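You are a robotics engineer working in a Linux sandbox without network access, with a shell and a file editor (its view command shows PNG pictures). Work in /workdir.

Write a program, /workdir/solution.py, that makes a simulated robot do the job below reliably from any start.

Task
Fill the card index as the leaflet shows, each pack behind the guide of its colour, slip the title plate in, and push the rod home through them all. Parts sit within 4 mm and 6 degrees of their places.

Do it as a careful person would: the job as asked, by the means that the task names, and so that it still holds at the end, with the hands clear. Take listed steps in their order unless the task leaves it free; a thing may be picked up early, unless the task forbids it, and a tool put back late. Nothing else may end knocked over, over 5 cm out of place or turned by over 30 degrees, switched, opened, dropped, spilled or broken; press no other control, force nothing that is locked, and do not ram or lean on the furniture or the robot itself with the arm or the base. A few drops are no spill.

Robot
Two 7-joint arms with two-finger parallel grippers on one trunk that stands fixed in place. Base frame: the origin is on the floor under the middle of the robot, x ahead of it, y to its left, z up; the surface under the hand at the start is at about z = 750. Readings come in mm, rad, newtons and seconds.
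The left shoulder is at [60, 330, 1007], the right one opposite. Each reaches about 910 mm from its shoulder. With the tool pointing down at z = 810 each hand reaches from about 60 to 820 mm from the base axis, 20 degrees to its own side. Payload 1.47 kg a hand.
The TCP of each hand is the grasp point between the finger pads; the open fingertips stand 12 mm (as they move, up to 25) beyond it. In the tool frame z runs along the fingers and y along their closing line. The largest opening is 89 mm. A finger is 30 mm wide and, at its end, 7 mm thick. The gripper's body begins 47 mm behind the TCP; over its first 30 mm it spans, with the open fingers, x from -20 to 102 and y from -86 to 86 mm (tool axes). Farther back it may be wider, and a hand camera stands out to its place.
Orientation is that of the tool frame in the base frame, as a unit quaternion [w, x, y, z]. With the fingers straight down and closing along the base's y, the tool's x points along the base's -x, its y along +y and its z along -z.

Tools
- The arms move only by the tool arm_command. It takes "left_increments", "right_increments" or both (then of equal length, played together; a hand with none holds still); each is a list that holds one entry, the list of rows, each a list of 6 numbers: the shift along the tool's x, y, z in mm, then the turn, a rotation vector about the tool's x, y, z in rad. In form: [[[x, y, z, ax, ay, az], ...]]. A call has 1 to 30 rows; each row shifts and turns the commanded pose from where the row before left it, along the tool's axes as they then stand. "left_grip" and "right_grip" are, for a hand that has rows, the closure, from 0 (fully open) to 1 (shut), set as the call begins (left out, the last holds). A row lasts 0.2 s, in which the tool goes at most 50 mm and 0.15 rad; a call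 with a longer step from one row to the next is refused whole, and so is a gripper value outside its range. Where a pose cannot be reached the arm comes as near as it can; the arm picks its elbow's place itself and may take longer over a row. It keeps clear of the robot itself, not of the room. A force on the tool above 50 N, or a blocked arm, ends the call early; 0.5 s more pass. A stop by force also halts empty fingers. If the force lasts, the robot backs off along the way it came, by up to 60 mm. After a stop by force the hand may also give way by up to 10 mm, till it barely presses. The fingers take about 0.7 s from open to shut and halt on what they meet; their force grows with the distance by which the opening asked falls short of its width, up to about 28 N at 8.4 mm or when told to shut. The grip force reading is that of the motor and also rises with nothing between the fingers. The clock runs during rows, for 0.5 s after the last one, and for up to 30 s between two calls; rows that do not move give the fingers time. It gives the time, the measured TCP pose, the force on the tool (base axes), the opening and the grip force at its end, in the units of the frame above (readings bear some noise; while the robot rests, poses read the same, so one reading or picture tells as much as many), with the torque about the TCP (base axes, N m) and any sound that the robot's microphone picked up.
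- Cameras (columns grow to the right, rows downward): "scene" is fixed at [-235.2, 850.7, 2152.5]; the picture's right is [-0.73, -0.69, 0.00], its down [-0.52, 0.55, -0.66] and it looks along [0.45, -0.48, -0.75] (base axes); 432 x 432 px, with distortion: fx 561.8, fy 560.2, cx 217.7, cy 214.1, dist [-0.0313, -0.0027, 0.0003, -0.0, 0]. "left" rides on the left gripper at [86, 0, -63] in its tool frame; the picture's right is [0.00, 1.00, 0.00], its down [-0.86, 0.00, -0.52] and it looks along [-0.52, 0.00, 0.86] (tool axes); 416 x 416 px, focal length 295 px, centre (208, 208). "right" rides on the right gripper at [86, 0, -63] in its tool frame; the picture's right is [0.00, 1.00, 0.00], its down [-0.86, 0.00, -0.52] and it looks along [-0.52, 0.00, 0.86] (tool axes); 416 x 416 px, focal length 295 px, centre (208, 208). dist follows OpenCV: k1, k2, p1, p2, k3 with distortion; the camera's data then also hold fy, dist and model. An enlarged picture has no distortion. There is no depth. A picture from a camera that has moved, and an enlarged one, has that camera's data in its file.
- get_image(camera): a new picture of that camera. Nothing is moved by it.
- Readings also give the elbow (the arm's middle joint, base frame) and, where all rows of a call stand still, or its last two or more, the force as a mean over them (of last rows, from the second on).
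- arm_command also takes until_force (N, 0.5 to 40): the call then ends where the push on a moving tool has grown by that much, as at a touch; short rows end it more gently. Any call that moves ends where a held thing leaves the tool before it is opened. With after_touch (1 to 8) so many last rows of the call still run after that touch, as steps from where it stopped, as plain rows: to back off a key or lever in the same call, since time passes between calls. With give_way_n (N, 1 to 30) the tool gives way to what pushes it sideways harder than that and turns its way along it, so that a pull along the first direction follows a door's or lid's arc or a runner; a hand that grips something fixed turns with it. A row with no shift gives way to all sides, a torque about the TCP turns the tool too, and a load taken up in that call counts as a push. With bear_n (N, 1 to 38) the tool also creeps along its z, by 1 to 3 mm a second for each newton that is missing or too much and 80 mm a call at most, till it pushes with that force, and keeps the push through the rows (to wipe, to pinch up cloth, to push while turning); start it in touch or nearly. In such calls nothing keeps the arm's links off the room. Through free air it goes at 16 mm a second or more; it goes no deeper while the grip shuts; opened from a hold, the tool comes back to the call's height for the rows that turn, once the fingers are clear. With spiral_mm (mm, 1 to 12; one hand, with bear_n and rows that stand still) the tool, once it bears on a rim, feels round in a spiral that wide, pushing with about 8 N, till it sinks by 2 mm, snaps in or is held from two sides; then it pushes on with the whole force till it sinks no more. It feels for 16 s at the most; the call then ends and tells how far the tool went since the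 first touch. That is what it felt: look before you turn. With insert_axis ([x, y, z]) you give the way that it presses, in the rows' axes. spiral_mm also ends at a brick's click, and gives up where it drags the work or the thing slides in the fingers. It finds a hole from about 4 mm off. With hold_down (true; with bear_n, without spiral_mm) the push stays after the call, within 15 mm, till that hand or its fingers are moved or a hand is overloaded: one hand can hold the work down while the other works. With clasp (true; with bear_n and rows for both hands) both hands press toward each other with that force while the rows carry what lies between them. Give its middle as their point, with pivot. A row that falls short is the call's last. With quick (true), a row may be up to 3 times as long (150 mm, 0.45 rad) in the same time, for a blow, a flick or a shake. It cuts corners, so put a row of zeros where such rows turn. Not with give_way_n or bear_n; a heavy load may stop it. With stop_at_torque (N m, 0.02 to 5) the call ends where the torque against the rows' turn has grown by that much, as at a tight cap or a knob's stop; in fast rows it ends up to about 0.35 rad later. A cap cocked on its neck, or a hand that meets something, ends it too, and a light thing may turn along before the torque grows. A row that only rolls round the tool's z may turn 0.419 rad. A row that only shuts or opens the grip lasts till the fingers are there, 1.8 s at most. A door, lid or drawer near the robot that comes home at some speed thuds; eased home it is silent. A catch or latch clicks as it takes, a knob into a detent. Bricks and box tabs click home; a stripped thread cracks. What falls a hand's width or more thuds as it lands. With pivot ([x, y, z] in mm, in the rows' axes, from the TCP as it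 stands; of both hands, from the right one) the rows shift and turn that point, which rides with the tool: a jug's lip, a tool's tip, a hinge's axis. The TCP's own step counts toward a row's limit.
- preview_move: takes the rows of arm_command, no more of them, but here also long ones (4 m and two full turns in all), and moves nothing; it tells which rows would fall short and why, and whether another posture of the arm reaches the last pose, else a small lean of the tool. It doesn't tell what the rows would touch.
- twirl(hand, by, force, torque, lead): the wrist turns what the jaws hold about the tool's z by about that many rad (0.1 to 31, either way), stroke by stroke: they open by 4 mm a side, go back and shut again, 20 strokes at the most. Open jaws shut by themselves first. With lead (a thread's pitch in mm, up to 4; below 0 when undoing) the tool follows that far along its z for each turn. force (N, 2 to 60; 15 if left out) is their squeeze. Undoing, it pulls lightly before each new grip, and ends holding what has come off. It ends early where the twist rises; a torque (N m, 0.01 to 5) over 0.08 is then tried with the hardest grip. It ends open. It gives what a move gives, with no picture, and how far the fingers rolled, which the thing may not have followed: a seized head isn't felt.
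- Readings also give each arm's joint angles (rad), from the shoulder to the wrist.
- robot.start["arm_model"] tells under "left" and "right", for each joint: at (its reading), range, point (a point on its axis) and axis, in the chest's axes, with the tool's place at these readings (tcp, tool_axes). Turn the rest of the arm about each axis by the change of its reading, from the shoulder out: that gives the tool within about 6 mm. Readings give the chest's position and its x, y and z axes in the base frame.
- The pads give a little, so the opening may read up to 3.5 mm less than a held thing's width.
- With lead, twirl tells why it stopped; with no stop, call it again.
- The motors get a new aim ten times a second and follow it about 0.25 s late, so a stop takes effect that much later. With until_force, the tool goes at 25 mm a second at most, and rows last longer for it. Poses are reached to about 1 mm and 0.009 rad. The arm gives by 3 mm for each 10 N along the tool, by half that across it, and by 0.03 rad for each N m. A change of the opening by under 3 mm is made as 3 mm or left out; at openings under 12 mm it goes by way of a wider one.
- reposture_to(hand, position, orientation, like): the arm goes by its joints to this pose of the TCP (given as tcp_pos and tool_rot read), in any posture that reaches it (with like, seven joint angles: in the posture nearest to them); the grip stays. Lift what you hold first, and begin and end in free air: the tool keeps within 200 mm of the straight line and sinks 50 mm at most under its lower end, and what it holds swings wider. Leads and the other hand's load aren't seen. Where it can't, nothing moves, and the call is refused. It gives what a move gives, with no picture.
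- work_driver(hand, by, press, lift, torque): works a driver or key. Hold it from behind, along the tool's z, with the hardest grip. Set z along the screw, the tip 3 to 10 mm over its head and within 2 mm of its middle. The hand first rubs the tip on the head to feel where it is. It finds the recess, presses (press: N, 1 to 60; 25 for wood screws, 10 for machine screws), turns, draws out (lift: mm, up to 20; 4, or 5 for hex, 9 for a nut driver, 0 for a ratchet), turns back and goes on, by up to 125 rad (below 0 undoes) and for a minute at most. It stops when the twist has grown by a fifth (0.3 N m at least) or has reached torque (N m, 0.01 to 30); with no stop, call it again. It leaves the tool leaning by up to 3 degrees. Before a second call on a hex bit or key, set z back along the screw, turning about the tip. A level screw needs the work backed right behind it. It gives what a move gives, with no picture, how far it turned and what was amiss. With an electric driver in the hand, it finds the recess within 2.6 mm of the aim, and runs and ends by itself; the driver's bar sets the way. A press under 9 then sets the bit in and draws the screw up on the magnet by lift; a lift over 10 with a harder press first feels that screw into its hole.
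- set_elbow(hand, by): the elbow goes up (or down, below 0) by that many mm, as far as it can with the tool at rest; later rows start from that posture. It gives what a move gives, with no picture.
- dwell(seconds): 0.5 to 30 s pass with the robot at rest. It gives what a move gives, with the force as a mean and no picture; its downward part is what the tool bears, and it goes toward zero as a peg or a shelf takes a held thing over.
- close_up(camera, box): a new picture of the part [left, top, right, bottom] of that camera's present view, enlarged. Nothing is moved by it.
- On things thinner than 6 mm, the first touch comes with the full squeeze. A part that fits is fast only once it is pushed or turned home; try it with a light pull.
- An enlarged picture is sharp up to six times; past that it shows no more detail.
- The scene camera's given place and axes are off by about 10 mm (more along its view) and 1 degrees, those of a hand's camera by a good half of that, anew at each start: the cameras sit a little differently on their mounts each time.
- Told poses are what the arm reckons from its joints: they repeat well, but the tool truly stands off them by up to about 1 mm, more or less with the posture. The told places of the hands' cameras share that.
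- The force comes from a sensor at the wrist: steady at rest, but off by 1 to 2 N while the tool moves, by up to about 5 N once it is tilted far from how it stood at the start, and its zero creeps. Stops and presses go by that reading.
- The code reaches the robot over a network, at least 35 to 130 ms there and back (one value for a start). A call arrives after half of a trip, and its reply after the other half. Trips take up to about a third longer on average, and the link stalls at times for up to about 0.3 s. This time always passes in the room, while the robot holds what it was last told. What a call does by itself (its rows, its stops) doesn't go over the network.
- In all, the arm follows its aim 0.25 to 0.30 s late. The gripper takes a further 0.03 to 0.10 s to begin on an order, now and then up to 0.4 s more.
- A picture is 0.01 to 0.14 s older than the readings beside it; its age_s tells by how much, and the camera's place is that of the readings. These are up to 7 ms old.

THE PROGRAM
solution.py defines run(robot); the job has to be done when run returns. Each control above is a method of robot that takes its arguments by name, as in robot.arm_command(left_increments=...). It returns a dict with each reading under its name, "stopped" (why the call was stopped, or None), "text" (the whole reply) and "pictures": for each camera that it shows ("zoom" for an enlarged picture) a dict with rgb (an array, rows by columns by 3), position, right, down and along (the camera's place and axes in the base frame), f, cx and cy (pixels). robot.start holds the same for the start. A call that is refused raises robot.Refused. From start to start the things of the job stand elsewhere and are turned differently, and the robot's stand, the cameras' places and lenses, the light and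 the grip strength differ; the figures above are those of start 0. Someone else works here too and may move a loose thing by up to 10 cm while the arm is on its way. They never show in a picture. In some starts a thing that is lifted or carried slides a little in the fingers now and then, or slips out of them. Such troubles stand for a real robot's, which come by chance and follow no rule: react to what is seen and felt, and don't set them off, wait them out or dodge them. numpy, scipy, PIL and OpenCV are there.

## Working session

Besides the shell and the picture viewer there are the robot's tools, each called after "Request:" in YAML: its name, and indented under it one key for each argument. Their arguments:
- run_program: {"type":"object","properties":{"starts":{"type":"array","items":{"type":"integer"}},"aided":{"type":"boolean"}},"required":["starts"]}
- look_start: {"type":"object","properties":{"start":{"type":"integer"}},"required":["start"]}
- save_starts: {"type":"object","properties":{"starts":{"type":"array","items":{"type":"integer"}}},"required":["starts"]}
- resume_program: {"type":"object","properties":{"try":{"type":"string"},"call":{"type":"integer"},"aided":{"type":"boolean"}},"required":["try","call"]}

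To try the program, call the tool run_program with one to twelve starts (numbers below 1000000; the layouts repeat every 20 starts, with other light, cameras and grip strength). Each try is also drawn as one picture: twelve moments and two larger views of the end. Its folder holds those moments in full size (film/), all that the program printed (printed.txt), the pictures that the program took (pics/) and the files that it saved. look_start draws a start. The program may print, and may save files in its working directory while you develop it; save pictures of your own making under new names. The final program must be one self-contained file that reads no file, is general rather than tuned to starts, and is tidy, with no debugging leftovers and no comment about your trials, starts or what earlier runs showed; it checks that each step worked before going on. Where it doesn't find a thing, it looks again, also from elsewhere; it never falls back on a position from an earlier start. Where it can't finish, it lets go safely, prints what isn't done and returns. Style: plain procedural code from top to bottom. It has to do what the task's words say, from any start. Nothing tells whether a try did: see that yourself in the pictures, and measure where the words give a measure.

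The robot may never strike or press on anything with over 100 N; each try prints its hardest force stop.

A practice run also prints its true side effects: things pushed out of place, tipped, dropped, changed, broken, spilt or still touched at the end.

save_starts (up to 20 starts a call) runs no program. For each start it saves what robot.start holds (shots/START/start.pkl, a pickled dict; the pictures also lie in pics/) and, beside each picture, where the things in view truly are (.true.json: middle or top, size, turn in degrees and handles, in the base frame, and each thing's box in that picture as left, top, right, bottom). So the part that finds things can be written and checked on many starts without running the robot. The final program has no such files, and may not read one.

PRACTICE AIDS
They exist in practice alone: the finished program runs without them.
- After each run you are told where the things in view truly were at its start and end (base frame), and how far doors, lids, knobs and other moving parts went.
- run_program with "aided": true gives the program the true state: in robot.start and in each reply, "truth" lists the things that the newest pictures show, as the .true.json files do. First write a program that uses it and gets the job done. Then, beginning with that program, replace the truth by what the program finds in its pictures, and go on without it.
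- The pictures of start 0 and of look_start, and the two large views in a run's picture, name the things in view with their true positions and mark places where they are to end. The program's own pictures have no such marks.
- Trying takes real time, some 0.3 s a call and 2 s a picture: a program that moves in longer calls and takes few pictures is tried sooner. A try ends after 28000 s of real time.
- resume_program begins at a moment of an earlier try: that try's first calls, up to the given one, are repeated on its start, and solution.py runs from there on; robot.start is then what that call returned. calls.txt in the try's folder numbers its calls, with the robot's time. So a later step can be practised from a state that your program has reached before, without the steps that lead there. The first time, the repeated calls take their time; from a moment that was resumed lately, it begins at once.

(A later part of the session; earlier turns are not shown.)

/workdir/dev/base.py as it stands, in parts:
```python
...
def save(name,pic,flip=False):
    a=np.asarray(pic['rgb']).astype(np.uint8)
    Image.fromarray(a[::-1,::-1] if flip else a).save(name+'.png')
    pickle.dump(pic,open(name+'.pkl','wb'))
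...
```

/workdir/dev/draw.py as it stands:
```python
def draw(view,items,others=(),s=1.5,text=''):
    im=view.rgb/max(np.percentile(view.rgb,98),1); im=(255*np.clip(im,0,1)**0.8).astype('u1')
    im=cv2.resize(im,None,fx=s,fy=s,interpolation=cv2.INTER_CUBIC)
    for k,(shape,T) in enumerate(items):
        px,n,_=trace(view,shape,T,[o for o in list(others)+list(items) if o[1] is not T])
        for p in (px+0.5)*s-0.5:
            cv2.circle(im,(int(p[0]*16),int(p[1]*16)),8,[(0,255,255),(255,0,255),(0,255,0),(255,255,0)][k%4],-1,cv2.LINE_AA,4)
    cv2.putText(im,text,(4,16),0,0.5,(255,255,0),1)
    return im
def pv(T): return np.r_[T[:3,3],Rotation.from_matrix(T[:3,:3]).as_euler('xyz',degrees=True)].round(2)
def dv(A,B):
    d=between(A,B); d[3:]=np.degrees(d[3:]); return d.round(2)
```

```bash
cd /workdir && cat src/g_case.py src/h_cards.py src/i_rod.py src/j_run.py
```

```text
# ---------------------------------------------------------------- turning the case to face the robot

CASE_MIDDLE = np.array([0, 104, 0])


def outline(item):
    """Points along the edge of a thing's footprint."""
    a, b, d, c = corners(item)[::2, :2]
    return np.vstack([np.linspace(p, q, 24) for p, q in ((a, b), (b, c), (c, d), (d, a))])


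def clearance(places, points, half_width, y0, y1):
    """For each (x, y, yaw) of the case: the gap between the points and a rectangle in its frame."""
    offsets = (points @ (1, 1j) - (places[:, :2] @ (1, 1j))[:, None]) * np.exp(-1j * np.radians(places[:, 2:]))
    dx, dy = abs(offsets.real) - half_width, abs(offsets.imag - (y0 + y1) / 2) - (y1 - y0) / 2
    return (np.hypot(np.maximum(dx, 0), np.maximum(dy, 0)) + np.minimum(np.maximum(dx, dy), 0)).min(1)


def work_place():
    """A pose for the case between the stands, in reach of both hands, with room in front for the rod."""
    stands = np.vstack([outline(rack), outline(sorter)])
    everything = np.vstack([stands, outline(stop), outline(rod), outline(cradle)])
    wanted = max(table.edge + 90, 380)
    places = np.array(list(product(np.arange(max(table.edge + 10, 380), wanted + 31, 10),
                                   np.arange(-160, 161, 8), np.arange(-110, -69, 5))), float)
    room = np.minimum(clearance(places, everything, 62, -6, 214), clearance(places, stands, 25, -260, 0))
    merit = np.minimum(room, 45) - abs(places - (wanted, 0, -90)) @ (0.2, 0.05, 0.3)
    for arm, rearmost in ((LEFT, 170j), (RIGHT, 37 + 162j)):
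        hand = places[:, :2] @ (1, 1j) + np.exp(1j * np.radians(places[:, 2])) * rearmost
        merit -= 2 * np.maximum(abs(hand - arm.points[0, :2] @ (1, 1j)) - 670, 0)
    if room[merit.argmax()] < 8:
        raise Trouble('there is no room to turn the case')
    x, y, yaw = places[merit.argmax()]
    return pose((x, y, TABLE), turn(Z, yaw))


def case_route(start, goal, pivot, angle, step=30):
    """Poses of the case on the table's level: to the pivot, round its middle there, and on to the goal."""
    a, b = apply(start, CASE_MIDDLE), apply(goal, CASE_MIDDLE)
    turning = [(pivot, part) for part in np.linspace(0, angle, int(abs(angle) / step) + 2)]
    stages = [(a, 0), ((a + pivot) / 2, 0), *turning, ((pivot + b) / 2, angle), (b, angle)]
    return [pose(place, turn(Z, yaw_of(start) + part)) @ pose(-CASE_MIDDLE) for place, part in stages]


def turning_places(start, goal, angle):
    """Where and how high to turn the case: low down where there is most room, or else over the other things."""
    everything = np.vstack([outline(item) for item in (rack, sorter, stop, rod, cradle)])
    middle, options = apply(goal, CASE_MIDDLE), []
    for x, y in product(range(140, 231, 15), range(-80, 81, 16)):
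        pivot = np.array([table.edge + x, middle[1] + y, TABLE])
        places = np.array([(*T[:2, 3], yaw_of(T)) for T in case_route(start, goal, pivot, angle, 10)])
        room = clearance(places, everything, 62, -6, 214).min()
        options.append((min(room, 40) - np.linalg.norm(pivot - middle) / 20, room, pivot))
    _, room, pivot = max(options, key=lambda option: option[0])
    return [(pivot, 35 if room > 20 else CARRY), (middle, CARRY)]


def plan_turn(goal):
    """The arm, its hold on a side wall, the way round, the pivot and the height that turn the case most easily."""
    start, options = upright(case.local), []
    short = wrap(yaw_of(goal) - yaw_of(start))
    for angle in (short, short - 360 * np.sign(short)):
        for (pivot, height), arm, wall, heading, lean in product(turning_places(start, goal, angle), (LEFT, RIGHT),
                                                                 (54.5, -54.5), (90, 270), (0, -15)):
            grip = pose((wall, 103.6, 54), pointing(heading, lean))
            x, y, _ = (start @ grip)[:3, 3]
            room = min(gap(hand_shape(36), T @ grip, scenery(case)) for T in (start, goal))
            effort = np.hypot(x - 60, y - 330 * arm.side) + x + 2 * abs(angle) + 5 * abs(lean) + 3 * height
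            options.append((effort - 20 * min(room, 20), arm, grip, angle, pivot, height))
    for _, arm, grip, angle, pivot, height in sorted(options, key=lambda option: option[0]):
        route = case_route(start, goal, pivot, angle)
        if can_follow(arm, [shifted(T @ grip, height * Z) for T in route] + [goal @ grip]):
            return arm, grip, [shifted(T, height * Z) for T in route[1:]]
    raise Trouble('the case is out of reach')


def turn_case():
    """Sets the empty case down with its front toward the robot."""
    if case.base is not None:
        let_go(case.base)
        locate(case)
    goal = work_place()
    arm, grip, route = plan_turn(goal)
    rest(arm.other)
    swing(arm, drawn_in(arm, shifted(case.local @ grip, 200 * Z)))
    set_jaws(arm, 36)
    for height in (130, 55):
        move(arm, drawn_in(arm, shifted(upright(case.local) @ grip, height * Z)))
        track(look(arm))
    start = upright(case.local)
    grasp(arm, case, start @ grip, grip, 32, 13.6)
    lifted = shifted(start, (route[0][2, 3] - TABLE) * Z)
    move(arm, *[T @ grip for T in (lifted, *route, shifted(goal, 35 * Z))], pace=20)
    glide(arm, goal @ grip, pace=4, until_force=9)
    set_jaws(arm, 36)
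    put(case, goal)
    rise(arm)
    track(look(arm))
    rest(arm)


# ---------------------------------------------------------------- filing the cards

def watch_pose(arm, part):
    """Where the free hand's camera, between the arms, sees the part face on and leaves the other hand room."""
    target = apply(case.local, (0, 40, 70))
    distance = 345 + max(60 - part.seat[1, 3], 0) + 15 * (part.tries % 3)
    return aimed(arm, target, pointing(np.degrees(np.arctan2(target[1], 280)), 23), distance)


def stand_by(arm):
    goal = pose((case.local[0, 3] - 150, 100 * arm.side, 1080), pointing(10 * arm.side, 15))
    distance, angle = apart(arm.tool, goal)
    if distance > 5:
        (move if distance < 250 and angle < 45 else swing)(arm, goal)
    if arm.opening < 80:
        set_jaws(arm, 89)


def look_again(item):
    """For a thing that is not where it stood: finds its stand anew, and if that has not moved, takes it as fallen."""
    before = where(item)
    if item.base is not None:
        locate(item.base)
    if apart(before, where(item))[0] < 6:
        lose(item)
    raise Trouble(f'the {item.name} was not where it had been')


def fetch(part):
    """Takes a standing part by its faces."""
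    T, pinch = where(part), apply(part.grips[0], FINGERTIP * Z)
    arm = LEFT if T[1, 3] > case.local[1, 3] else RIGHT
    grip = next((grip for grip in part.grips if in_reach(arm, shifted(T @ grip, (10, 0, 50)))), None)
    if grip is None:
        raise Trouble(f'the {part.name} is out of reach')
    swing(arm, drawn_in(arm, shifted(T @ grip, 140 * Z)))
    stand_by(arm.other)
    set_jaws(arm, part.thickness + 14)
    for height in (80, 24):
        move(arm, drawn_in(arm, shifted(upright(T, pinch) @ grip, height * Z), T[:3, 0]))
        view = look(arm)
        T, share = fit([view], part.shape, T, spread(3.5, 2, 0.5, 0.5, 0.3, 1), scenery(part))
        if share < 0.42 or painted([view], part.shape, T, part.paint, scenery(part)) < 0.05:
            look_again(part)
    grasp(arm, part, upright(T, pinch) @ grip, grip, 14, part.thickness)


def inspect(part, slack):
    """Measures the case and the held part with both cameras; between the pads it can only shift in its own plane."""
    arm = part.base
    own = look(arm)
    track(own)
    other = look_on(arm.other, np.vstack([corners(case), corners(part)]))
    T, share = fit([own, other], part.shape, where(part), slack, scenery(part))
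    if share < 0.42:
        raise Trouble(f'the {part.name} is not seen in the fingers')
    put(part, nudged(where(part), between(where(part), T) * (1, 0, 1, 0, 1, 0)), arm)


def over_seat(part, height, x=0.0, y=0.0, roll=0.0):
    """The tool pose that holds the part over its place, with its foot at this height in the case."""
    T = pose((x, part.seat[1, 3] + part.bias + y, height), turn(Y, roll))
    return upright(case.local) @ T @ inverse(part.local)


def slide_in(part, side, y):
    """Puts one bottom corner between the walls, leans it on its wall and lets the other one follow."""
    arm, rim = part.base, part.rim
    roll = side * np.degrees(3 / bounds(part.shape)[1, 0])
    shy = -2.5 if part is plate or part is stop else 0.0
    high = max(rim + 14, 94 if part is plate else 0)
    if glide(arm, over_seat(part, high, -side, shy, roll), pace=5, until_force=5):
        return False
    inspect(part, spread(1.5, 0.7, 1.5, 0.3, 1, 0.3))
    settle(arm, over_seat(part, high - 3, -1.3 * side, y + shy, roll), part.local[:3, 3])
    release = release_height(part, inverse(part.local))
    path = [over_seat(part, rim + 5, -1.3 * side, y + shy, roll), over_seat(part, rim - 0.5, -1.3 * side, y, roll),
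            over_seat(part, rim - 0.5, side, y, roll), over_seat(part, rim - 6, side, y, roll / 2),
            over_seat(part, max(rim - 14, release))]
    return not (glide(arm, *path, pace=2, until_force=5) or glide(arm, over_seat(part, release), pace=4, until_force=7))


def insert(part):
    """Carries the held part to its slot, lowers it in as far as the fingers can go and lets it settle."""
    arm = part.base
    for side, y in ((1, 0), (-1, 0), (1, 0.9), (-1, -0.9), (1, -1.6), (-1, 1.6)):
        stand_by(arm.other)
        move(arm, shifted(arm.aim, 25 * Z), pace=8)
        lifted = shifted(arm.aim, max(TABLE + CARRY - corners(part)[:, 2].min(), 0) * Z)
        move(arm, drawn_in(arm, lifted, where(part)[:3, 0]), over_seat(part, CARRY), pace=28)
        move(arm.other, watch_pose(arm.other, part))
        inspect(part, spread(4, 1, 4, 0.5, 3, 0.5) * (1 + part.fallen))
        move(arm, over_seat(part, 108), pace=10)
        if slide_in(part, side, y):
            part.drop = release_height(part, inverse(part.local)) - part.seat[2, 3]
            set_jaws(arm, part.thickness + 9)
            part.base, part.local = case, part.seat
            return
        if arm.opening < 1:
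            raise Trouble(f'the {part.name} slipped from the fingers')
    raise Trouble(f'the {part.name} does not go into its slot')


def standing_proud(part, watcher):
    """How far the part stands above its seat: at most by the drop that was left when the fingers opened."""
    view = look_on(watcher, np.vstack([corners(case), corners(part)]))
    slack = spread(1, 0.3, 1 + part.drop / 3, 0.3, 2, 0.2)
    T, share = fit([view], part.shape, case.local @ part.seat, slack, scenery(part))
    if share < 0.35:
        lose(part)
        raise Trouble(f'the {part.name} is not seen in its slot')
    return apply(inverse(case.local @ part.seat) @ T, bounds(part.shape) * (1, 0, 0))[:, 2].max()


def press_down(arm, part):
    top = upright(case.local) @ part.seat @ pose((0, -3 if part is plate else 0, 11)) @ part.grips[0]
    set_jaws(arm, 0)
    move(arm, shifted(top, 50 * Z))
    glide(arm, top, pace=4, until_force=8)


def regain(part):
    """Takes up a fallen part and passes it on till it is held fit for filing."""
    if not in_hand(part):
        pick_up(part)
    for _ in range(3):
        if fileable(part, inverse(part.local), part.base):
            carry(part.base, aloft(part.base, over_seat(part, CARRY)))
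            return
        hand_over(part)
    raise Trouble(f'no good grip is found on the {part.name}')


def seated(part):
    offsets = apply(inverse(case.local @ part.seat) @ where(part), bounds(part.shape)) - bounds(part.shape)
    return (abs(offsets) < (3, 3.5, 3)).all()


def file_card(part):
    """Brings one part from wherever it is to its seat in the case."""
    check_hold(part)
    if where(part) is None:
        seek(part)
        if seated(part):
            part.base, part.local = case, part.seat
            return
    if part.base is not case:
        if part.fallen:
            regain(part)
        elif not in_hand(part):
            fetch(part)
        insert(part)
    arm = part.arm
    for _ in range(3):
        move(arm, shifted(arm.aim, 30 * Z), pace=15)
        rise(arm)
        if standing_proud(part, arm.other) < 3:
            stand_by(arm.other)
            move(arm, pose((450, 280 * arm.side, 1100), arm.aim[:3, :3]))
            return
        press_down(arm, part)
    lose(part)
    raise Trouble(f'the {part.name} does not sink to its seat')


# ---------------------------------------------------------------- the rod

HOLE = 20.0
ROD_TIP = 117.5
ROD_HOME = 212.5
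ROD_GRIP = -44.0


def rod_at(depth, height=0.0):
    """The rod's pose in line with the holes, its tip this far into the case."""
    return upright(case.local) @ pose((0, depth - ROD_TIP, HOLE + height))


def fetch_rod(arm):
    T = where(rod)
    for tilt in (0, 10, 20, 30):
        grip = rod_grip(ROD_GRIP, -tilt, 7)
        if in_reach(arm, shifted(T @ grip, 25 * X), shifted(T @ grip, (10, 0, 190))):
            break
    rest(arm.other)
    swing(arm, drawn_in(arm, shifted(T @ grip, 190 * Z)))
    set_jaws(arm, 17)
    for height in (170, 55):
        move(arm, drawn_in(arm, shifted(upright(T) @ grip, height * Z)))
        T, share = fit([look(arm)], ROD, T, spread(3, 3, 0.5, 0.2, 0.01, 1))
        if share < 0.42:
            look_again(rod)
    grasp(arm, rod, upright(T) @ grip, grip, 18, ROD_WIDTH)


def side_view(arm, lean):
    target = apply(case.local, (0, -15, HOLE))
    glide(arm, aimed(arm, target, pointing(yaw_of(case.local), lean), 340))
    return look_on(arm, apply(case.local, [(0, -200, HOLE), (60, 130, 0), (-60, 130, 90)]))


def bring_rod(arm):
    """Turns the held rod, knob toward the robot, and brings its tip before the front hole."""
    down = rod.local[2, :3]
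    rod.local = rod.local @ pose(axes=turn(Y, np.degrees(np.arctan2(-down[0], -down[2]))))
    move(arm, shifted(arm.aim, 20 * Z), pace=8)
    move(arm, shifted(arm.aim, max(TABLE + CARRY + 15 - corners(rod)[:, 2].min() - 6, 0) * Z), pace=25)
    first, pivot = yaw_of(where(rod)), (max(440, table.edge + 150), -230, TABLE + CARRY + 15)
    short = wrap(yaw_of(case.local) - first)
    for angle in (short, short - 360 * np.sign(short)):
        turning = [pose(pivot, turn(Z, first + part)) @ pose(-ROD_GRIP * Y)
                   for part in np.linspace(0, angle, 6) if abs(angle) > 45]
        route = [T @ inverse(rod.local) for T in (*turning, rod_at(-25, 115), rod_at(-25, 40))]
        if can_follow(arm, [drawn_in(arm, arm.aim), *route]):
            break
    else:
        carry(arm, aloft(arm, route[-1]))
        route = route[-2:]
    move(arm, *route, pace=28)
    if glide(arm, rod_at(-16) @ inverse(rod.local), pace=5, until_force=5):
        raise Trouble('the rod met something before the case')


def enter_rod(arm):
    """Lines the rod up by views from the side and from above, and feeds it in as far as the fingers can go."""
    away = pose((450, case.local[1, 3] + 300, 1080), pointing(-90))
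    swing(arm.other, away)
    for attempt in range(5):
        views = [side_view(arm.other, lean) for lean in (-10, 24)]
        move(arm.other, away)
        T, share = fit(views, ROD, where(rod), spread(1.5, 3, 3, 2, 0.01, 0.5), scenery(rod))
        if share < 0.45:
            raise Trouble('the rod is not seen in the fingers')
        put(rod, T, arm)
        move(arm, rod_at(-14) @ inverse(rod.local), rod_at(-8) @ inverse(rod.local), pace=5)
        if attempt > 0:
            if not glide(arm, rod_at(128) @ inverse(rod.local), pace=3, until_force=3):
                break
            move(arm, rod_at(-12) @ inverse(rod.local), pace=4)
    else:
        raise Trouble('the rod does not go through the holes')
    set_jaws(arm, 20)
    put(rod, rod_at(128), case)
    move(arm, shifted(arm.aim, 40 * Z), pace=20)


def pusher(depth, height=0.0):
    """The tool pose whose shut fingers touch the knob of a rod that is in by this depth."""
    return rod_at(depth, height) @ pose((0, -ROD_TIP - 15, FINGERTIP - 11), pointing(90))


def push_rod(arm):
    """Pushes on the knob, too gently to shift the case, till the collar is seen to bear on it.

    The knob's weight can raise the tip against a hole's rim, so a further push begins by nudging the knob up."""
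    set_jaws(arm, 0)
    for attempt in range(3):
        depth = rod.local[1, 3] + ROD_TIP
        move(arm, pusher(depth - 12, 40))
        if glide(arm, pusher(depth - 12), pace=5, until_force=5):
            raise Trouble('the fingers met something behind the rod')
        if attempt > 0:
            move(arm, pusher(depth, -2), pusher(depth + 2 + attempt, 3), pusher(depth - 4), pace=2)
        glide(arm, pusher(ROD_HOME + 1.5), pace=3, until_force=2.5)
        reached = apply(inverse(case.local) @ arm.tool, -15 * X)[1] + 2 * ROD_TIP
        move(arm, pusher(reached - 15), pusher(reached - 90, 40), pace=20)
        away = arm.other.aim
        view = side_view(arm.other, 30)
        move(arm.other, away)
        T, share = fit([view], ROD, rod_at(min(reached, ROD_HOME)), spread(1, 3, 1, 0.2, 0.01, 0.2), scenery(rod))
        if share > 0.45:
            put(rod, T, case)
            if rod.local[1, 3] + ROD_TIP > ROD_HOME - 1.2:
                return
    raise Trouble('the rod does not go home')


def thread_rod(rod):
    arm = RIGHT
    check_hold(rod)
    if where(rod) is None:
        seek(rod)
    if rod.base is not case:
        if rod.base is cradle:
            fetch_rod(arm)
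        elif not in_hand(rod):
            pick_up(rod)
        bring_rod(arm)
        enter_rod(arm)
    push_rod(arm)


# ---------------------------------------------------------------- the job

def persist(robot, step, *parts):
    """Does a step, and begins it again after trouble unless that keeps coming back; tells whether it was done."""
    troubles = []
    while len(troubles) < 24 and all(troubles.count(trouble) < 8 for trouble in troubles):
        for part in parts:
            part.tries = len(troubles)
        try:
            step(*parts)
            return True
        except (Trouble, robot.Refused) as trouble:
            print(f'Trouble: {trouble}')
            troubles.append(str(trouble))
    return False


def clear_away():
    for arm in (RIGHT, LEFT):
        let_go(arm)
    for arm in (LEFT, RIGHT):
        rest(arm)


def run(robot):
    connect(robot)
    steps = [('finding the parts', survey), ('turning the case', turn_case),
             *[(part.name, file_card, part) for part in CARDS], ('rod', thread_rod, rod)]
    while steps and persist(robot, *steps[0][1:]):
        steps.pop(0)
    persist(robot, clear_away)
    print('Not done: ' + ', '.join(step[0] for step in steps) if steps else 'The card index is filled.')
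```

View /workdir/runs/059_start548/film.png

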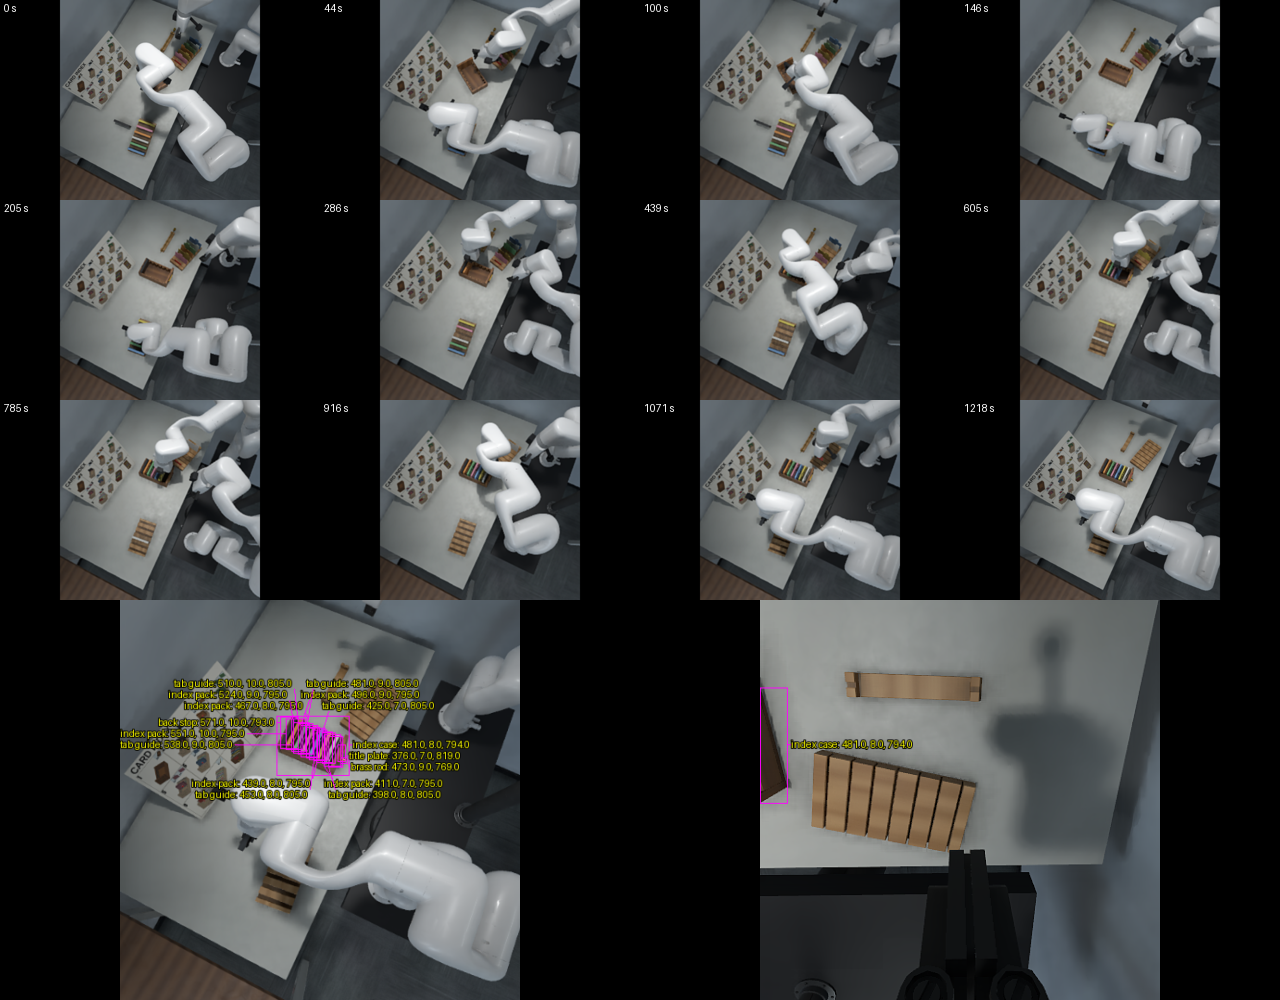

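```bash
cd /workdir && cat src/f3_regrip.py; cut -c1-150 runs/059_start548/calls.txt | sed -n '640,809p'
```

```text
# ---------------------------------------------------------------- taking up a part that has fallen

def rod_grip(y, roll, depth):
    """The tool's pose on the rod, with the fingertips this far past its axis."""
    return pose((0, y, 0), turn(Y, roll) @ pointing(90)) @ pose((depth - FINGERTIP) * Z)


def grips_on(item):
    """The ways to hold a thing, each as the tool's pose on it, the width between the jaws, and how awkward it is."""
    if item is rod:
        return [(rod_grip(y, roll, depth), ROD_WIDTH, -y / 60 - depth / 4)
                for y, roll, depth in product((-44, -60, -76), range(0, 360, 15), (7, 5, 3))]
    width, thickness, height = np.ptp(item.shape.blocks[0], axis=0)
    grips = [(grip, thickness, 0) for grip in item.grips]
    for share, heading, edge in product((-1.3, -1, -0.5, 0, 0.5, 1, 1.3), (0, 180), (0, 90, 180, 270)):
        along, out = (height, width) if edge % 180 else (width, height)
        middle, x, overhang = pose(height / 2 * Z, turn(Y, edge)), share * (along / 2 - 15), abs(share) > 1
        for lean, depth in product(range(-60, 61, 20), (11, 6)):
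            grip = middle @ pose((x, 0, out / 2 - depth), pointing(heading, lean)) @ pose(-FINGERTIP * Z)
            grips.append((grip, thickness, 0.2 + 0.4 * abs(share) + abs(lean) / 100 + (depth < 11) + overhang))
        for lean, depth in product((-25, 0, 25) if out < 80 and not overhang else (), (9.5, min(thickness + 0.5, 7))):
            pinch = pose((x, 0, thickness / 2 - depth), pointing(heading, lean))
            grip = middle @ pose(axes=turn(X, 90 if edge < 180 else -90)) @ pinch @ pose(-fingertip(out) * Z)
            in_the_way = 1 - min(abs(grip[0, 3] - item.grips[0][0, 3]) / 50, 1)
            grips.append((grip, out, 1.2 - depth / 10 + abs(lean) / 60 + 0.5 * in_the_way))
    return grips


def release_height(part, grip):
    """How high in the case the part's foot is when the fingertips are as low as they may go."""
    tips = apply(grip, [(-15, 0, FINGERTIP), (15, 0, FINGERTIP)])[:, 2].min()
    return max(part.lowest - tips, part.seat[2, 3] + 0.7)


def fileable(part, grip, arm=None):
    """Whether a part that is held like this can be lowered well into its slot; given an arm, also by that arm."""
    height = release_height(part, grip)
    if grip[2, 2] > -0.7 or height > part.rim - 15:
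        return False
    low = upright(case.local) @ pose((0, part.seat[1, 3], height)) @ grip
    clear = gap(hand_shape(part.thickness + 9), low, [(loaded(case), upright(case.local))]) > 1
    return clear and (arm is None or in_reach(arm, low, shifted(low, (CARRY - height) * Z)))


def aloft(arm, tool):
    """The tool, turned as it is, high up and drawn in toward the robot."""
    return pose((*(tool[:2, 3] + (400, 100 * arm.side)) / 2, 1050), tool[:3, :3])


def way_in(goal):
    """Tool poses down to a place before the goal, and on along the fingers."""
    start = goal @ pose(-45 * Z)
    return [shifted(start, up * Z) for up in (80, 50, 25, 0)] + [goal @ pose(-back * Z) for back in (30, 15, 0)]


def plan_pick(item, skews):
    """The way to take up a fallen thing with the fewest changes of hand, or None.

    A skew is a shift and a tilt of the fingers against the thing, which it follows as they shut."""
    T, solids, random, options = where(item), scenery(), np.random.default_rng(item.tries), []
    top = [(SimpleNamespace(blocks=block(table.edge, 2000, -2000, 2000, 0, TABLE - 2)[None]), pose())]
    for (grip, width, awkward), spare, (shift, tilt) in product(grips_on(item), (14, 7), skews):
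        skew = pose(FINGERTIP * Z + shift * Y, turn(X, tilt)) @ pose(-FINGERTIP * Z)
        goal, opening = T @ grip @ skew, min(width + spare, 89)
        if goal[2, 2] > 0 or (tilt and (width > 20 or spare < 14)) or gap(hand_shape(opening), goal, top) < 0:
            continue
        if sum((abs(grip - bad)[:3, 2:] < (0.4, 15)).all() for bad in item.bad_grips) > 1:
            continue
        room = gap(hand_shape(opening), goal, solids)
        for arm in [] if room < 1 else [RIGHT] if item is rod else [LEFT, RIGHT]:
            changes = 0 if item is rod or fileable(item, grip) else 2 if grip[2, 2] < -0.35 else 1
            stance = 1.5 * goal[2, 2] - 0.3 * goal[0, 2] - arm.side * goal[1, 3] / 500 + abs(tilt) / 15
            cost = changes + awkward + stance + 3 / room + 0.2 * item.tries * random.random()
            plan = SimpleNamespace(arm=arm, grip=grip, skew=skew, width=width, opening=opening)
            options.append((cost, changes, plan))
    for _, changes, plan in sorted(options, key=lambda option: option[0]):
        way = way_in(T @ plan.grip @ plan.skew)
        if (all(gap(hand_shape(plan.opening), tool, solids) > 1 for tool in way)
                and gap(hand_shape(plan.width), way[-1], scenery(item)) > -0.5
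                and (changes or item is rod or fileable(item, plan.grip, plan.arm))
                and can_follow(plan.arm, [aloft(plan.arm, way[0]), *way[::3], shifted(way[-1], 90 * Z)])):
            return plan
    return None


def laid_flat(part, T):
    """The nearest pose in which the part lies flat on the table."""
    middle = part.shape.blocks[0].mean(0)
    level = Rotation.align_vectors(np.sign(T[2, 1]) * Z, T[:3, 1])[0].as_matrix() @ T[:3, :3]
    return pose((*apply(T, middle)[:2], TABLE + part.thickness / 2), level) @ pose(-middle)


def drags(item):
    """Free straight ways over the table for a lying thing, to where there is room to take it; the best come first."""
    T, others, middle = where(item), scenery(item), item.shape.blocks[0].mean(0)
    flat = laid_flat(item, T)
    hands = [(hand_shape(width + 7), flat @ grip) for grip, width, _ in grips_on(item)
             if (flat @ grip)[2, 2] < -0.99 and (flat @ grip)[0, 0] < 0]
    tight, options = min(gap(item.shape, T, others), 0) - 2, []
    for angle in range(0, 360, 15):
        for length in range(15, 241, 15):
            way = length * turn(Z, angle) @ X
            inward = apply(flat, middle)[0] + way[0] - table.edge
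            if gap(item.shape, shifted(T, way), others) < tight:
                break
            if length >= 30 and 25 < inward < 330 and gap(item.shape, shifted(flat, way), others) > 0:
                room = max(gap(hand, shifted(tool, way), others) for hand, tool in hands)
                options.append((length / 8 - min(room, 25), way))
    return [way for _, way in sorted(options, key=lambda option: option[0])]


def plan_drag(item):
    """The arm, and the poses of its shut fingers at both ends of a drag; or None."""
    T, others = where(item), scenery(item)
    if item is rod or abs(T[2, 1]) < 0.6:
        return None
    tilts = [np.eye(3), turn(X, 20), turn(X, -20), turn(Y, 20), turn(Y, -20)]
    touches = [pose(apply(T, item.shape.blocks[0].mean(0) + x * X), tilt @ pointing(heading)) @ pose(-FINGERTIP * Z)
               for tilt, x, heading in product(tilts, (0, 12, -12), (180, 90, 270, 135, 225))]
    touches = [tool for tool in touches if gap(hand_shape(0), tool, others) > 3]
    arms = (LEFT, RIGHT) if T[1, 3] > case.local[1, 3] else (RIGHT, LEFT)
    for way, tool in product(drags(item)[:20], touches):
        if all(gap(hand_shape(0), shifted(tool, part * way), others) > 3 for part in np.linspace(1, 0, 8)):
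            for arm in arms:
                if can_follow(arm, [aloft(arm, tool), shifted(tool, 130 * Z), tool, shifted(tool, way)]):
                    return arm, tool, shifted(tool, way)
    return None


def drag(item, arm, start, end):
    """Draws a lying thing over the table, with the shut fingers on its face."""
    rest(arm.other)
    swing(arm, aloft(arm, start))
    set_jaws(arm, 0)
    move(arm, shifted(start, 130 * Z), shifted(start, 35 * Z), pace=20)
    lose(item)
    item.bad_grips.clear()
    glide(arm, shifted(start, -5 * Z), pace=3, until_force=2)
    if arm.tool[2, 3] < start[2, 3] + 15:
        glide(arm, shifted(arm.aim, (end - start)[:3, 3]), pace=4, bear_n=4)
    rise(arm)


def pick_up(item):
    """Takes a fallen thing up as it lies; where there is no room for that, draws it clear first or comes in askew."""
    plan = plan_pick(item, [(0, 0)])
    if plan is None:
        pull = plan_drag(item)
        if pull:
            drag(item, *pull)
            raise Trouble(f'the {item.name} had to be drawn clear')
        plan = plan_pick(item, np.random.default_rng(item.tries).uniform(-1, 1, (14, 2)) * (3, 40))
    if plan is None:
        raise Trouble(f'there is no room to take the {item.name}')
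    arm, way = plan.arm, way_in(where(item) @ plan.grip @ plan.skew)
    rest(arm.other)
    swing(arm, aloft(arm, way[0]))
    set_jaws(arm, plan.opening)
    move(arm, way[0], way[3], pace=20)
    T, share = fit([look(arm)], item.shape, where(item), spread(1, 1, 1, 0.5, 0.5, 0.5), scenery(item))
    lose(item)
    if share < 0.35:
        raise Trouble(f'the {item.name} has shifted')
    if item is not rod and max(apart(T, laid_flat(item, T))) < 2.5:
        T = laid_flat(item, T)
    item.bad_grips.append(plan.grip)
    grasp(arm, item, T @ plan.grip @ plan.skew, plan.grip, 16, plan.width)
    out = Z - T[:3, 1] * T[2, 1] * (item is not rod and abs(T[2, 1]) < 0.5)
    glide(arm, shifted(arm.aim, 25 * out), pace=4)
    set_jaws(arm, 0)
    if not holds(arm, plan.width):
        set_jaws(arm, plan.opening)
        lose(item)
        raise Trouble(f'the {item.name} did not come up')
    move(arm, shifted(arm.aim, 25 * out), shifted(arm.aim, 25 * out + 40 * Z), pace=8)
    item.bad_grips.clear()


def plan_handover(part):
    """A grip for the other hand, fit for filing if there is one, and the part's pose where the two hands meet."""
    giver, held, options = part.base, inverse(part.local), []
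    solids = [(hand_shape(giver.opening + 14), held)]
    meetings = [(max(470, table.edge + 110), y, 990) for y in (case.local[1, 3] + 130 * giver.side, 0)]
    for grip, width, awkward in grips_on(part):
        room = gap(hand_shape(width + 14), grip, solids)
        if width == part.thickness and room > 6 and held[:3, 2] @ grip[:3, 2] < 0.35:
            changes = 0 if fileable(part, grip, giver.other) else 6 if grip[2, 2] < -0.35 else 3
            options.append((changes + awkward + 10 / room, grip))
    for (_, grip), meeting in product(sorted(options, key=lambda option: option[0]), meetings):
        facing = Rotation.align_vectors(-giver.side * Y, (held - grip)[:3, 2])[0].as_matrix()
        places = [pose(meeting, turn(Y, angle) @ facing) @ pose(-bounds(part.shape).mean(0))
                  for angle in range(0, 360, 20)]
        for T in sorted(places, key=lambda T: (T @ (held + grip))[:3, 2] @ (-0.3, 0, 1)):
            if (max((T @ held)[2, 2], (T @ grip)[2, 2]) < 0.1 and in_reach(giver, T @ held)
                    and can_follow(giver.other, [T @ grip @ pose(-110 * Z), T @ grip])):
                return grip, T
    raise Trouble(f'the {part.name} cannot be passed from hand to hand')


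def hand_over(part):
    """Passes a part to the other hand, for a better grip."""
    giver, taker = part.base, part.base.other
    grip, T = plan_handover(part)
    rest(taker)
    carry(giver, T @ inverse(part.local))
    swing(taker, where(part) @ grip @ pose(-110 * Z))
    set_jaws(taker, part.thickness + 14)
    for distance, slack in ((100, 3), (40, 1)):
        move(taker, where(part) @ grip @ pose(-distance * Z), pace=15)
        T, share = fit([look(giver), look(taker)], part.shape, where(part), slack * spread(1, 1, 1, 1, 1, 1))
        if share < 0.4:
            move(taker, taker.aim @ pose(-80 * Z))
            raise Trouble(f'the {part.name} is not seen in the fingers')
        put(part, T, giver)
    grasp(taker, part, T @ grip, grip, 16, part.thickness)
    set_jaws(giver, giver.opening + 14)
    move(giver, giver.aim @ pose(-100 * Z), pace=15)
    rest(giver)


def carry(arm, goal):
    """Takes a held thing high over the table to a pose that may be turned any way."""
    stopped = glide(arm, aloft(arm, arm.aim), pace=20)
    if stopped not in (None, 'out of reach'):
        raise Trouble(f'the {arm.name} hand did not get there ({stopped})')
    swing(arm, goal)
640 946.0 s close_up
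641 947.4 s arm_command
642 950.0 s arm_command
643 951.0 s dwell
644 951.0 s get_image
645 952.2 s dwell
646 952.2 s close_up
647 953.4 s arm_command
648 955.0 s arm_command
649 959.1 s arm_command
650 961.5 s arm_command
651 962.7 s arm_command
652 964.1 s arm_command
653 965.9 s arm_command
654 966.9 s dwell
655 966.9 s close_up
656 968.7 s arm_command
657 971.3 s arm_command
658 972.9 s reposture_to
659 974.1 s arm_command
660 975.3 s arm_command
661 976.3 s dwell
662 976.4 s get_image
663 978.2 s arm_command
664 980.0 s reposture_to
665 983.5 s reposture_to
666 985.0 s arm_command
667 986.1 s dwell
668 986.1 s get_image
669 988.3 s arm_command
670 989.4 s dwell
671 989.4 s get_image
672 990.8 s reposture_to
673 992.4 s arm_command
674 993.4 s dwell
675 993.4 s get_image
676 995.8 s arm_command
677 996.8 s dwell
678 996.9 s get_image
679 998.4 s reposture_to
680 1005.1 s arm_command
681 1006.7 s arm_command
682 1007.5 s reposture_to
683 1010.0 s reposture_to
684 1011.0 s dwell
685 1011.0 s get_image
686 1013.5 s reposture_to
687 1014.5 s dwell
688 1014.5 s get_image
689 1016.3 s reposture_to
690 1017.3 s dwell
691 1017.4 s get_image
692 1019.8 s reposture_to
693 1020.9 s dwell
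694 1020.9 s get_image
695 1025.3 s reposture_to
696 1029.6 s reposture_to
697 1030.7 s dwell
698 1030.7 s close_up
699 1031.7 s arm_command
700 1033.4 s reposture_to
701 1034.5 s dwell
702 1034.5 s close_up
703 1036.3 s reposture_to
704 1037.4 s dwell
705 1037.4 s close_up
706 1039.8 s reposture_to
707 1040.8 s dwell
708 1040.9 s close_up
709 1042.1 s arm_command
710 1045.4 s reposture_to
711 1049.5 s reposture_to
712 1053.7 s reposture_to
713 1055.3 s arm_command
714 1058.3 s arm_command
715 1059.3 s dwell
716 1059.4 s get_image
717 1060.6 s arm_command
718 1062.2 s arm_command
719 1064.2 s arm_command
720 1065.5 s arm_command
721 1067.7 s arm_command
722 1068.7 s arm_command
723 1071.3 s arm_command
724 1073.7 s arm_command
725 1075.5 s reposture_to
726 1077.3 s reposture_to
727 1079.1 s reposture_to
728 1080.9 s reposture_to
729 1082.7 s reposture_to
730 1086.1 s reposture_to
731 1087.7 s arm_command
732 1089.9 s arm_command
733 1091.5 s arm_command
734 1092.5 s dwell
735 1092.6 s get_image
736 1093.7 s dwell
737 1093.8 s close_up
738 1095.1 s arm_command
739 1096.9 s arm_command
740 1097.9 s dwell
741 1097.9 s get_image
742 1099.1 s dwell
743 1099.2 s close_up
744 1100.3 s arm_command
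745 1105.7 s arm_command
746 1106.7 s arm_command
747 1107.9 s arm_command
748 1109.2 s arm_command
749 1111.0 s arm_command
750 1112.1 s dwell
751 1112.1 s close_up
752 1113.9 s arm_command
753 1116.4 s arm_command
754 1119.8 s reposture_to
755 1121.2 s reposture_to
756 1122.1 s arm_command
757 1123.1 s arm_command
758 1124.2 s dwell
759 1124.2 s get_image
760 1125.6 s arm_command
761 1126.7 s dwell
762 1126.7 s get_image
763 1128.2 s arm_command
764 1130.3 s arm_command
765 1131.5 s arm_command
766 1132.9 s arm_command
767 1134.5 s arm_command
768 1137.3 s arm_command
769 1139.0 s reposture_to
770 1140.7 s reposture_to
771 1142.4 s reposture_to
772 1144.1 s reposture_to
773 1145.9 s reposture_to
774 1148.6 s arm_command
775 1151.2 s arm_command
776 1153.8 s reposture_to
777 1157.0 s arm_command
778 1158.1 s dwell
779 1158.1 s close_up
780 1160.0 s arm_command
781 1161.0 s dwell
782 1161.1 s close_up
783 1164.0 s arm_command
784 1165.4 s arm_command
785 1167.9 s arm_command
786 1169.0 s dwell
787 1169.0 s close_up
788 1170.9 s arm_command
789 1172.0 s dwell
790 1172.0 s close_up
791 1174.1 s arm_command
792 1175.8 s arm_command
793 1182.3 s arm_command
794 1186.3 s arm_command
795 1187.5 s arm_command
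796 1188.9 s arm_command
797 1190.2 s arm_command
798 1191.6 s arm_command
799 1194.0 s arm_command
800 1200.6 s arm_command
801 1202.0 s arm_command
802 1204.0 s arm_command
803 1206.0 s arm_command
804 1207.0 s dwell
805 1207.1 s close_up
806 1209.2 s arm_command
807 1211.6 s arm_command
808 1214.3 s reposture_to
809 1217.5 s reposture_to
```

```bash
cd /workdir && cat dev/lib.py; ls runs/059_start548/pics | grep png | tail -70 | tr '\n' ' '
```

```text
import glob, pickle, json, time, sys
from PIL import Image
for _f in sorted(glob.glob('/workdir/src/*.py')):
    exec(compile(open(_f).read(),_f,'exec'))
exec(open('/workdir/dev/draw.py').read())
def told_eye(p):
    return pose(p['position'],Rotation.from_matrix(np.column_stack([p['right'],p['down'],p['along']])).as_matrix())
def truth_pose(t):
    T=pose([*t['centre'][:2],t['foot_top_z'][0]],turn(Z,t['yaw']))
    if t['name']=='index case': T=T@pose([0,-104,0])
    if t['name']=='brass rod': T[2,3]=t['centre'][2]
    return T
def sheet(ims,cols,out='/workdir/v/a.png'):
    ims=list(ims)
    while len(ims)%cols: ims.append(ims[0]*0)
    Image.fromarray(np.vstack([np.hstack(ims[i:i+cols]) for i in range(0,len(ims),cols)])).save(out)
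np.set_printoptions(precision=2,suppress=True,linewidth=170)
def fat(d):
    v=view_of(d,d['eye']); v.tool=d['tool']; v.arm={'left':LEFT,'right':RIGHT}[d['hand']]
    v.hands=[(SimpleNamespace(blocks=b),T) for b,T in d['hands']]; return v
def refine(shape,samples,minw=15,prior=3.0,mirror=True):
    """samples: (views, T, others, slack). Offsets of each model line, with all poses free."""
    E=shape.edges; ax=abs(E[:,3:6]).argmax(1); P=E[:,:3].copy(); sg=np.ones((len(E),3))
    if mirror: sg[:,0]=np.where(P[:,0]<0,-1,1); sg[ax==0,0]=0; P[:,0]=abs(P[:,0])
    P[np.arange(len(E)),ax]=0
    keys,gid=np.unique(np.c_[ax,P.round(1)],axis=0,return_inverse=True); G=len(keys)
    rows=[]
    for views,T,others,slack in samples:
        T,q=fit(views,shape,T,slack,others)
        if q<0.45: continue
        A=[]
        for v in views:
            rays=E[:,:3]-apply(inverse(T),v.eye[:3,3]); sl=np.linalg.norm(np.cross(E[:,3:6],rays/np.linalg.norm(rays,axis=1,keepdims=True)),axis=1)
            keep=unhidden(v,apply(T,E[:,:3]),[(shape,T),*others])&(sl>0.2)
            px,n,g=trace(v,shape,T,others)
            if len(px)!=keep.sum() or not len(px): continue
            pk,off=edge_peaks(v,px,n,np.arange(-5,5.1,.5)); A.append((g,pk,off,gid[keep],sg[keep]))
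        if A: rows.append(([np.concatenate(c) for c in zip(*A)],slack))
    D=np.zeros((G,3)); steps=np.zeros((len(rows),6))
    for width in (2,1.5,1.2,1,.8,.7,.7):
        N=6*len(rows); H=np.zeros((3*G+N,)*2); b=np.zeros(3*G+N); W=np.zeros(G); C=np.zeros(G)
        for k,((g,pk,off,id_,s),slack) in enumerate(rows):
            pred=g@steps[k]+(g[:,:3]*s*D[id_]).sum(1)
            m=pk*np.exp(-.5*((off-pred[:,None])/width)**2); j=np.arange(len(g)),m.argmax(1); w=m[j]
            J=np.zeros((len(g),3*G+6)); 
            for c in range(3): J[np.arange(len(g)),3*id_+c]=g[:,c]*s[:,c]
            J[:,3*G:]=g; idx=np.r_[np.arange(3*G),3*G+6*k+np.arange(6)]
            H[np.ix_(idx,idx)]+=(J.T*w)@J; b[idx]+=(J.T*w)@off[j]; np.add.at(W,id_,w); np.add.at(C,id_,1)
            H[idx[-6:],idx[-6:]]+=1/slack**2
        H[np.arange(3*G),np.arange(3*G)]+=prior
        x=np.linalg.solve(H,b); D=x[:3*G].reshape(G,3); steps=x[3*G:].reshape(-1,6)
    print(len(rows),'fits')
    for k,d,w,c in zip(keys,D,W,C):
        if c>minw: print('xyz'[int(k[0])],k[1:],'->',(k[1:]+d).round(2),'seen',round(w/c,2),int(c))
def load_overview(r,calibrated=True):
    D=pickle.load(open(r+'/overview.pkl','rb')); V=[fat(d) for d in D['views']]
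    for v in V: v.eye=v.tool@(D['mounts'][v.arm.name] if calibrated else MOUNT)
    TR=D['truth']
    def named(n):
        out=[]
        for T in sorted([truth_pose(t) for t in TR if t['name']==n],key=lambda T:T[1,3]):
            if not out or apart(out[-1],T)[0]>3: out.append(T)
        return out
    P=named('index pack'); G=named('tab guide'); t={}
    t['case']=named('index case')[0]; t['back stop']=named('back stop')[0]; t['rod']=named('brass rod')[0]
    t['rack']=P[0]@pose((0,90,-8)); t['sorter']=named('title plate')[0]@pose((0,-96,-8))
    for c,y in zip('yellow pink orange grey green blue'.split(),RACK_SLOTS): t[c+' pack']=t['rack']@y
    for c,y in zip('blue grey green orange yellow pink'.split(),SORTER_SLOTS): t[c+' guide']=t['sorter']@y; t['cradle']=t['rod']@pose((0,7,-20))
    t['title plate']=t['sorter']@pose((0,96,8))
    return V,t,D
GOOD=[r for r in sorted(glob.glob('/workdir/runs/01[7-9]_*')) if r[-2:] not in('47','49') and glob.glob(r+'/overview.pkl')]
def load_views(run):
    f=open(f'/workdir/runs/{run}/views.pks','rb'); out=[]
    while True:
        try: out.append(pickle.load(f))
        except EOFError: return out
496_right.png 504_right.png 507_zoom.png 511_right.png 513_zoom.png 522_right.png 524_zoom.png 528_right.png 530_zoom.png 541_right.png 543_zoom.png 547_right.png 549_zoom.png 557_right.png 559_zoom.png 563_right.png 565_zoom.png 575_right.png 577_zoom.png 581_right.png 583_zoom.png 592_right.png 594_zoom.png 598_right.png 600_zoom.png 610_right.png 612_zoom.png 616_right.png 618_zoom.png 629_zoom.png 639_left.png 642_left.png 652_left.png 654_zoom.png 658_left.png 660_zoom.png 669_zoom.png 679_right.png 682_right.png 690_right.png 692_zoom.png 696_right.png 698_zoom.png 708_zoom.png 715_right.png 721_right.png 724_right.png 728_left.png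 731_left.png 738_right.png 741_right.png 745_right.png 748_right.png 752_zoom.png 756_zoom.png 759_zoom.png 762_zoom.png 770_right.png 790_right.png 792_zoom.png 796_right.png 798_zoom.png 806_zoom.png 814_right.png 817_right.png 835_zoom.png 838_zoom.png 843_zoom.png 846_zoom.png 862_zoom.png 
```

```bash
cd /workdir && cat > /tmp/sh.py <<'EOF'
import sys, numpy as np
from PIL import Image, ImageDraw
run=sys.argv[1]; cols=int(sys.argv[2]); out=sys.argv[3]; names=sys.argv[4:]
import glob
ims=[]
for n in names:
    f=glob.glob(f'/workdir/runs/{run}/pics/{int(n):03d}_*.png')[0]
    im=Image.open(f).convert('RGB').resize((416,416)); ImageDraw.Draw(im).text((4,4),f.split('/')[-1],fill=(255,255,0)); ims.append(np.array(im))
while len(ims)%cols: ims.append(ims[0]*0)
Image.fromarray(np.vstack([np.hstack(ims[i:i+cols]) for i in range(0,len(ims),cols)])).save(out)
EOF
python3 /tmp/sh.py 059_start548 4 v/a.png 715 721 724 728 738 741 745 748 752 756 759 762 770 792 798 806
```

```text
(no output)
```

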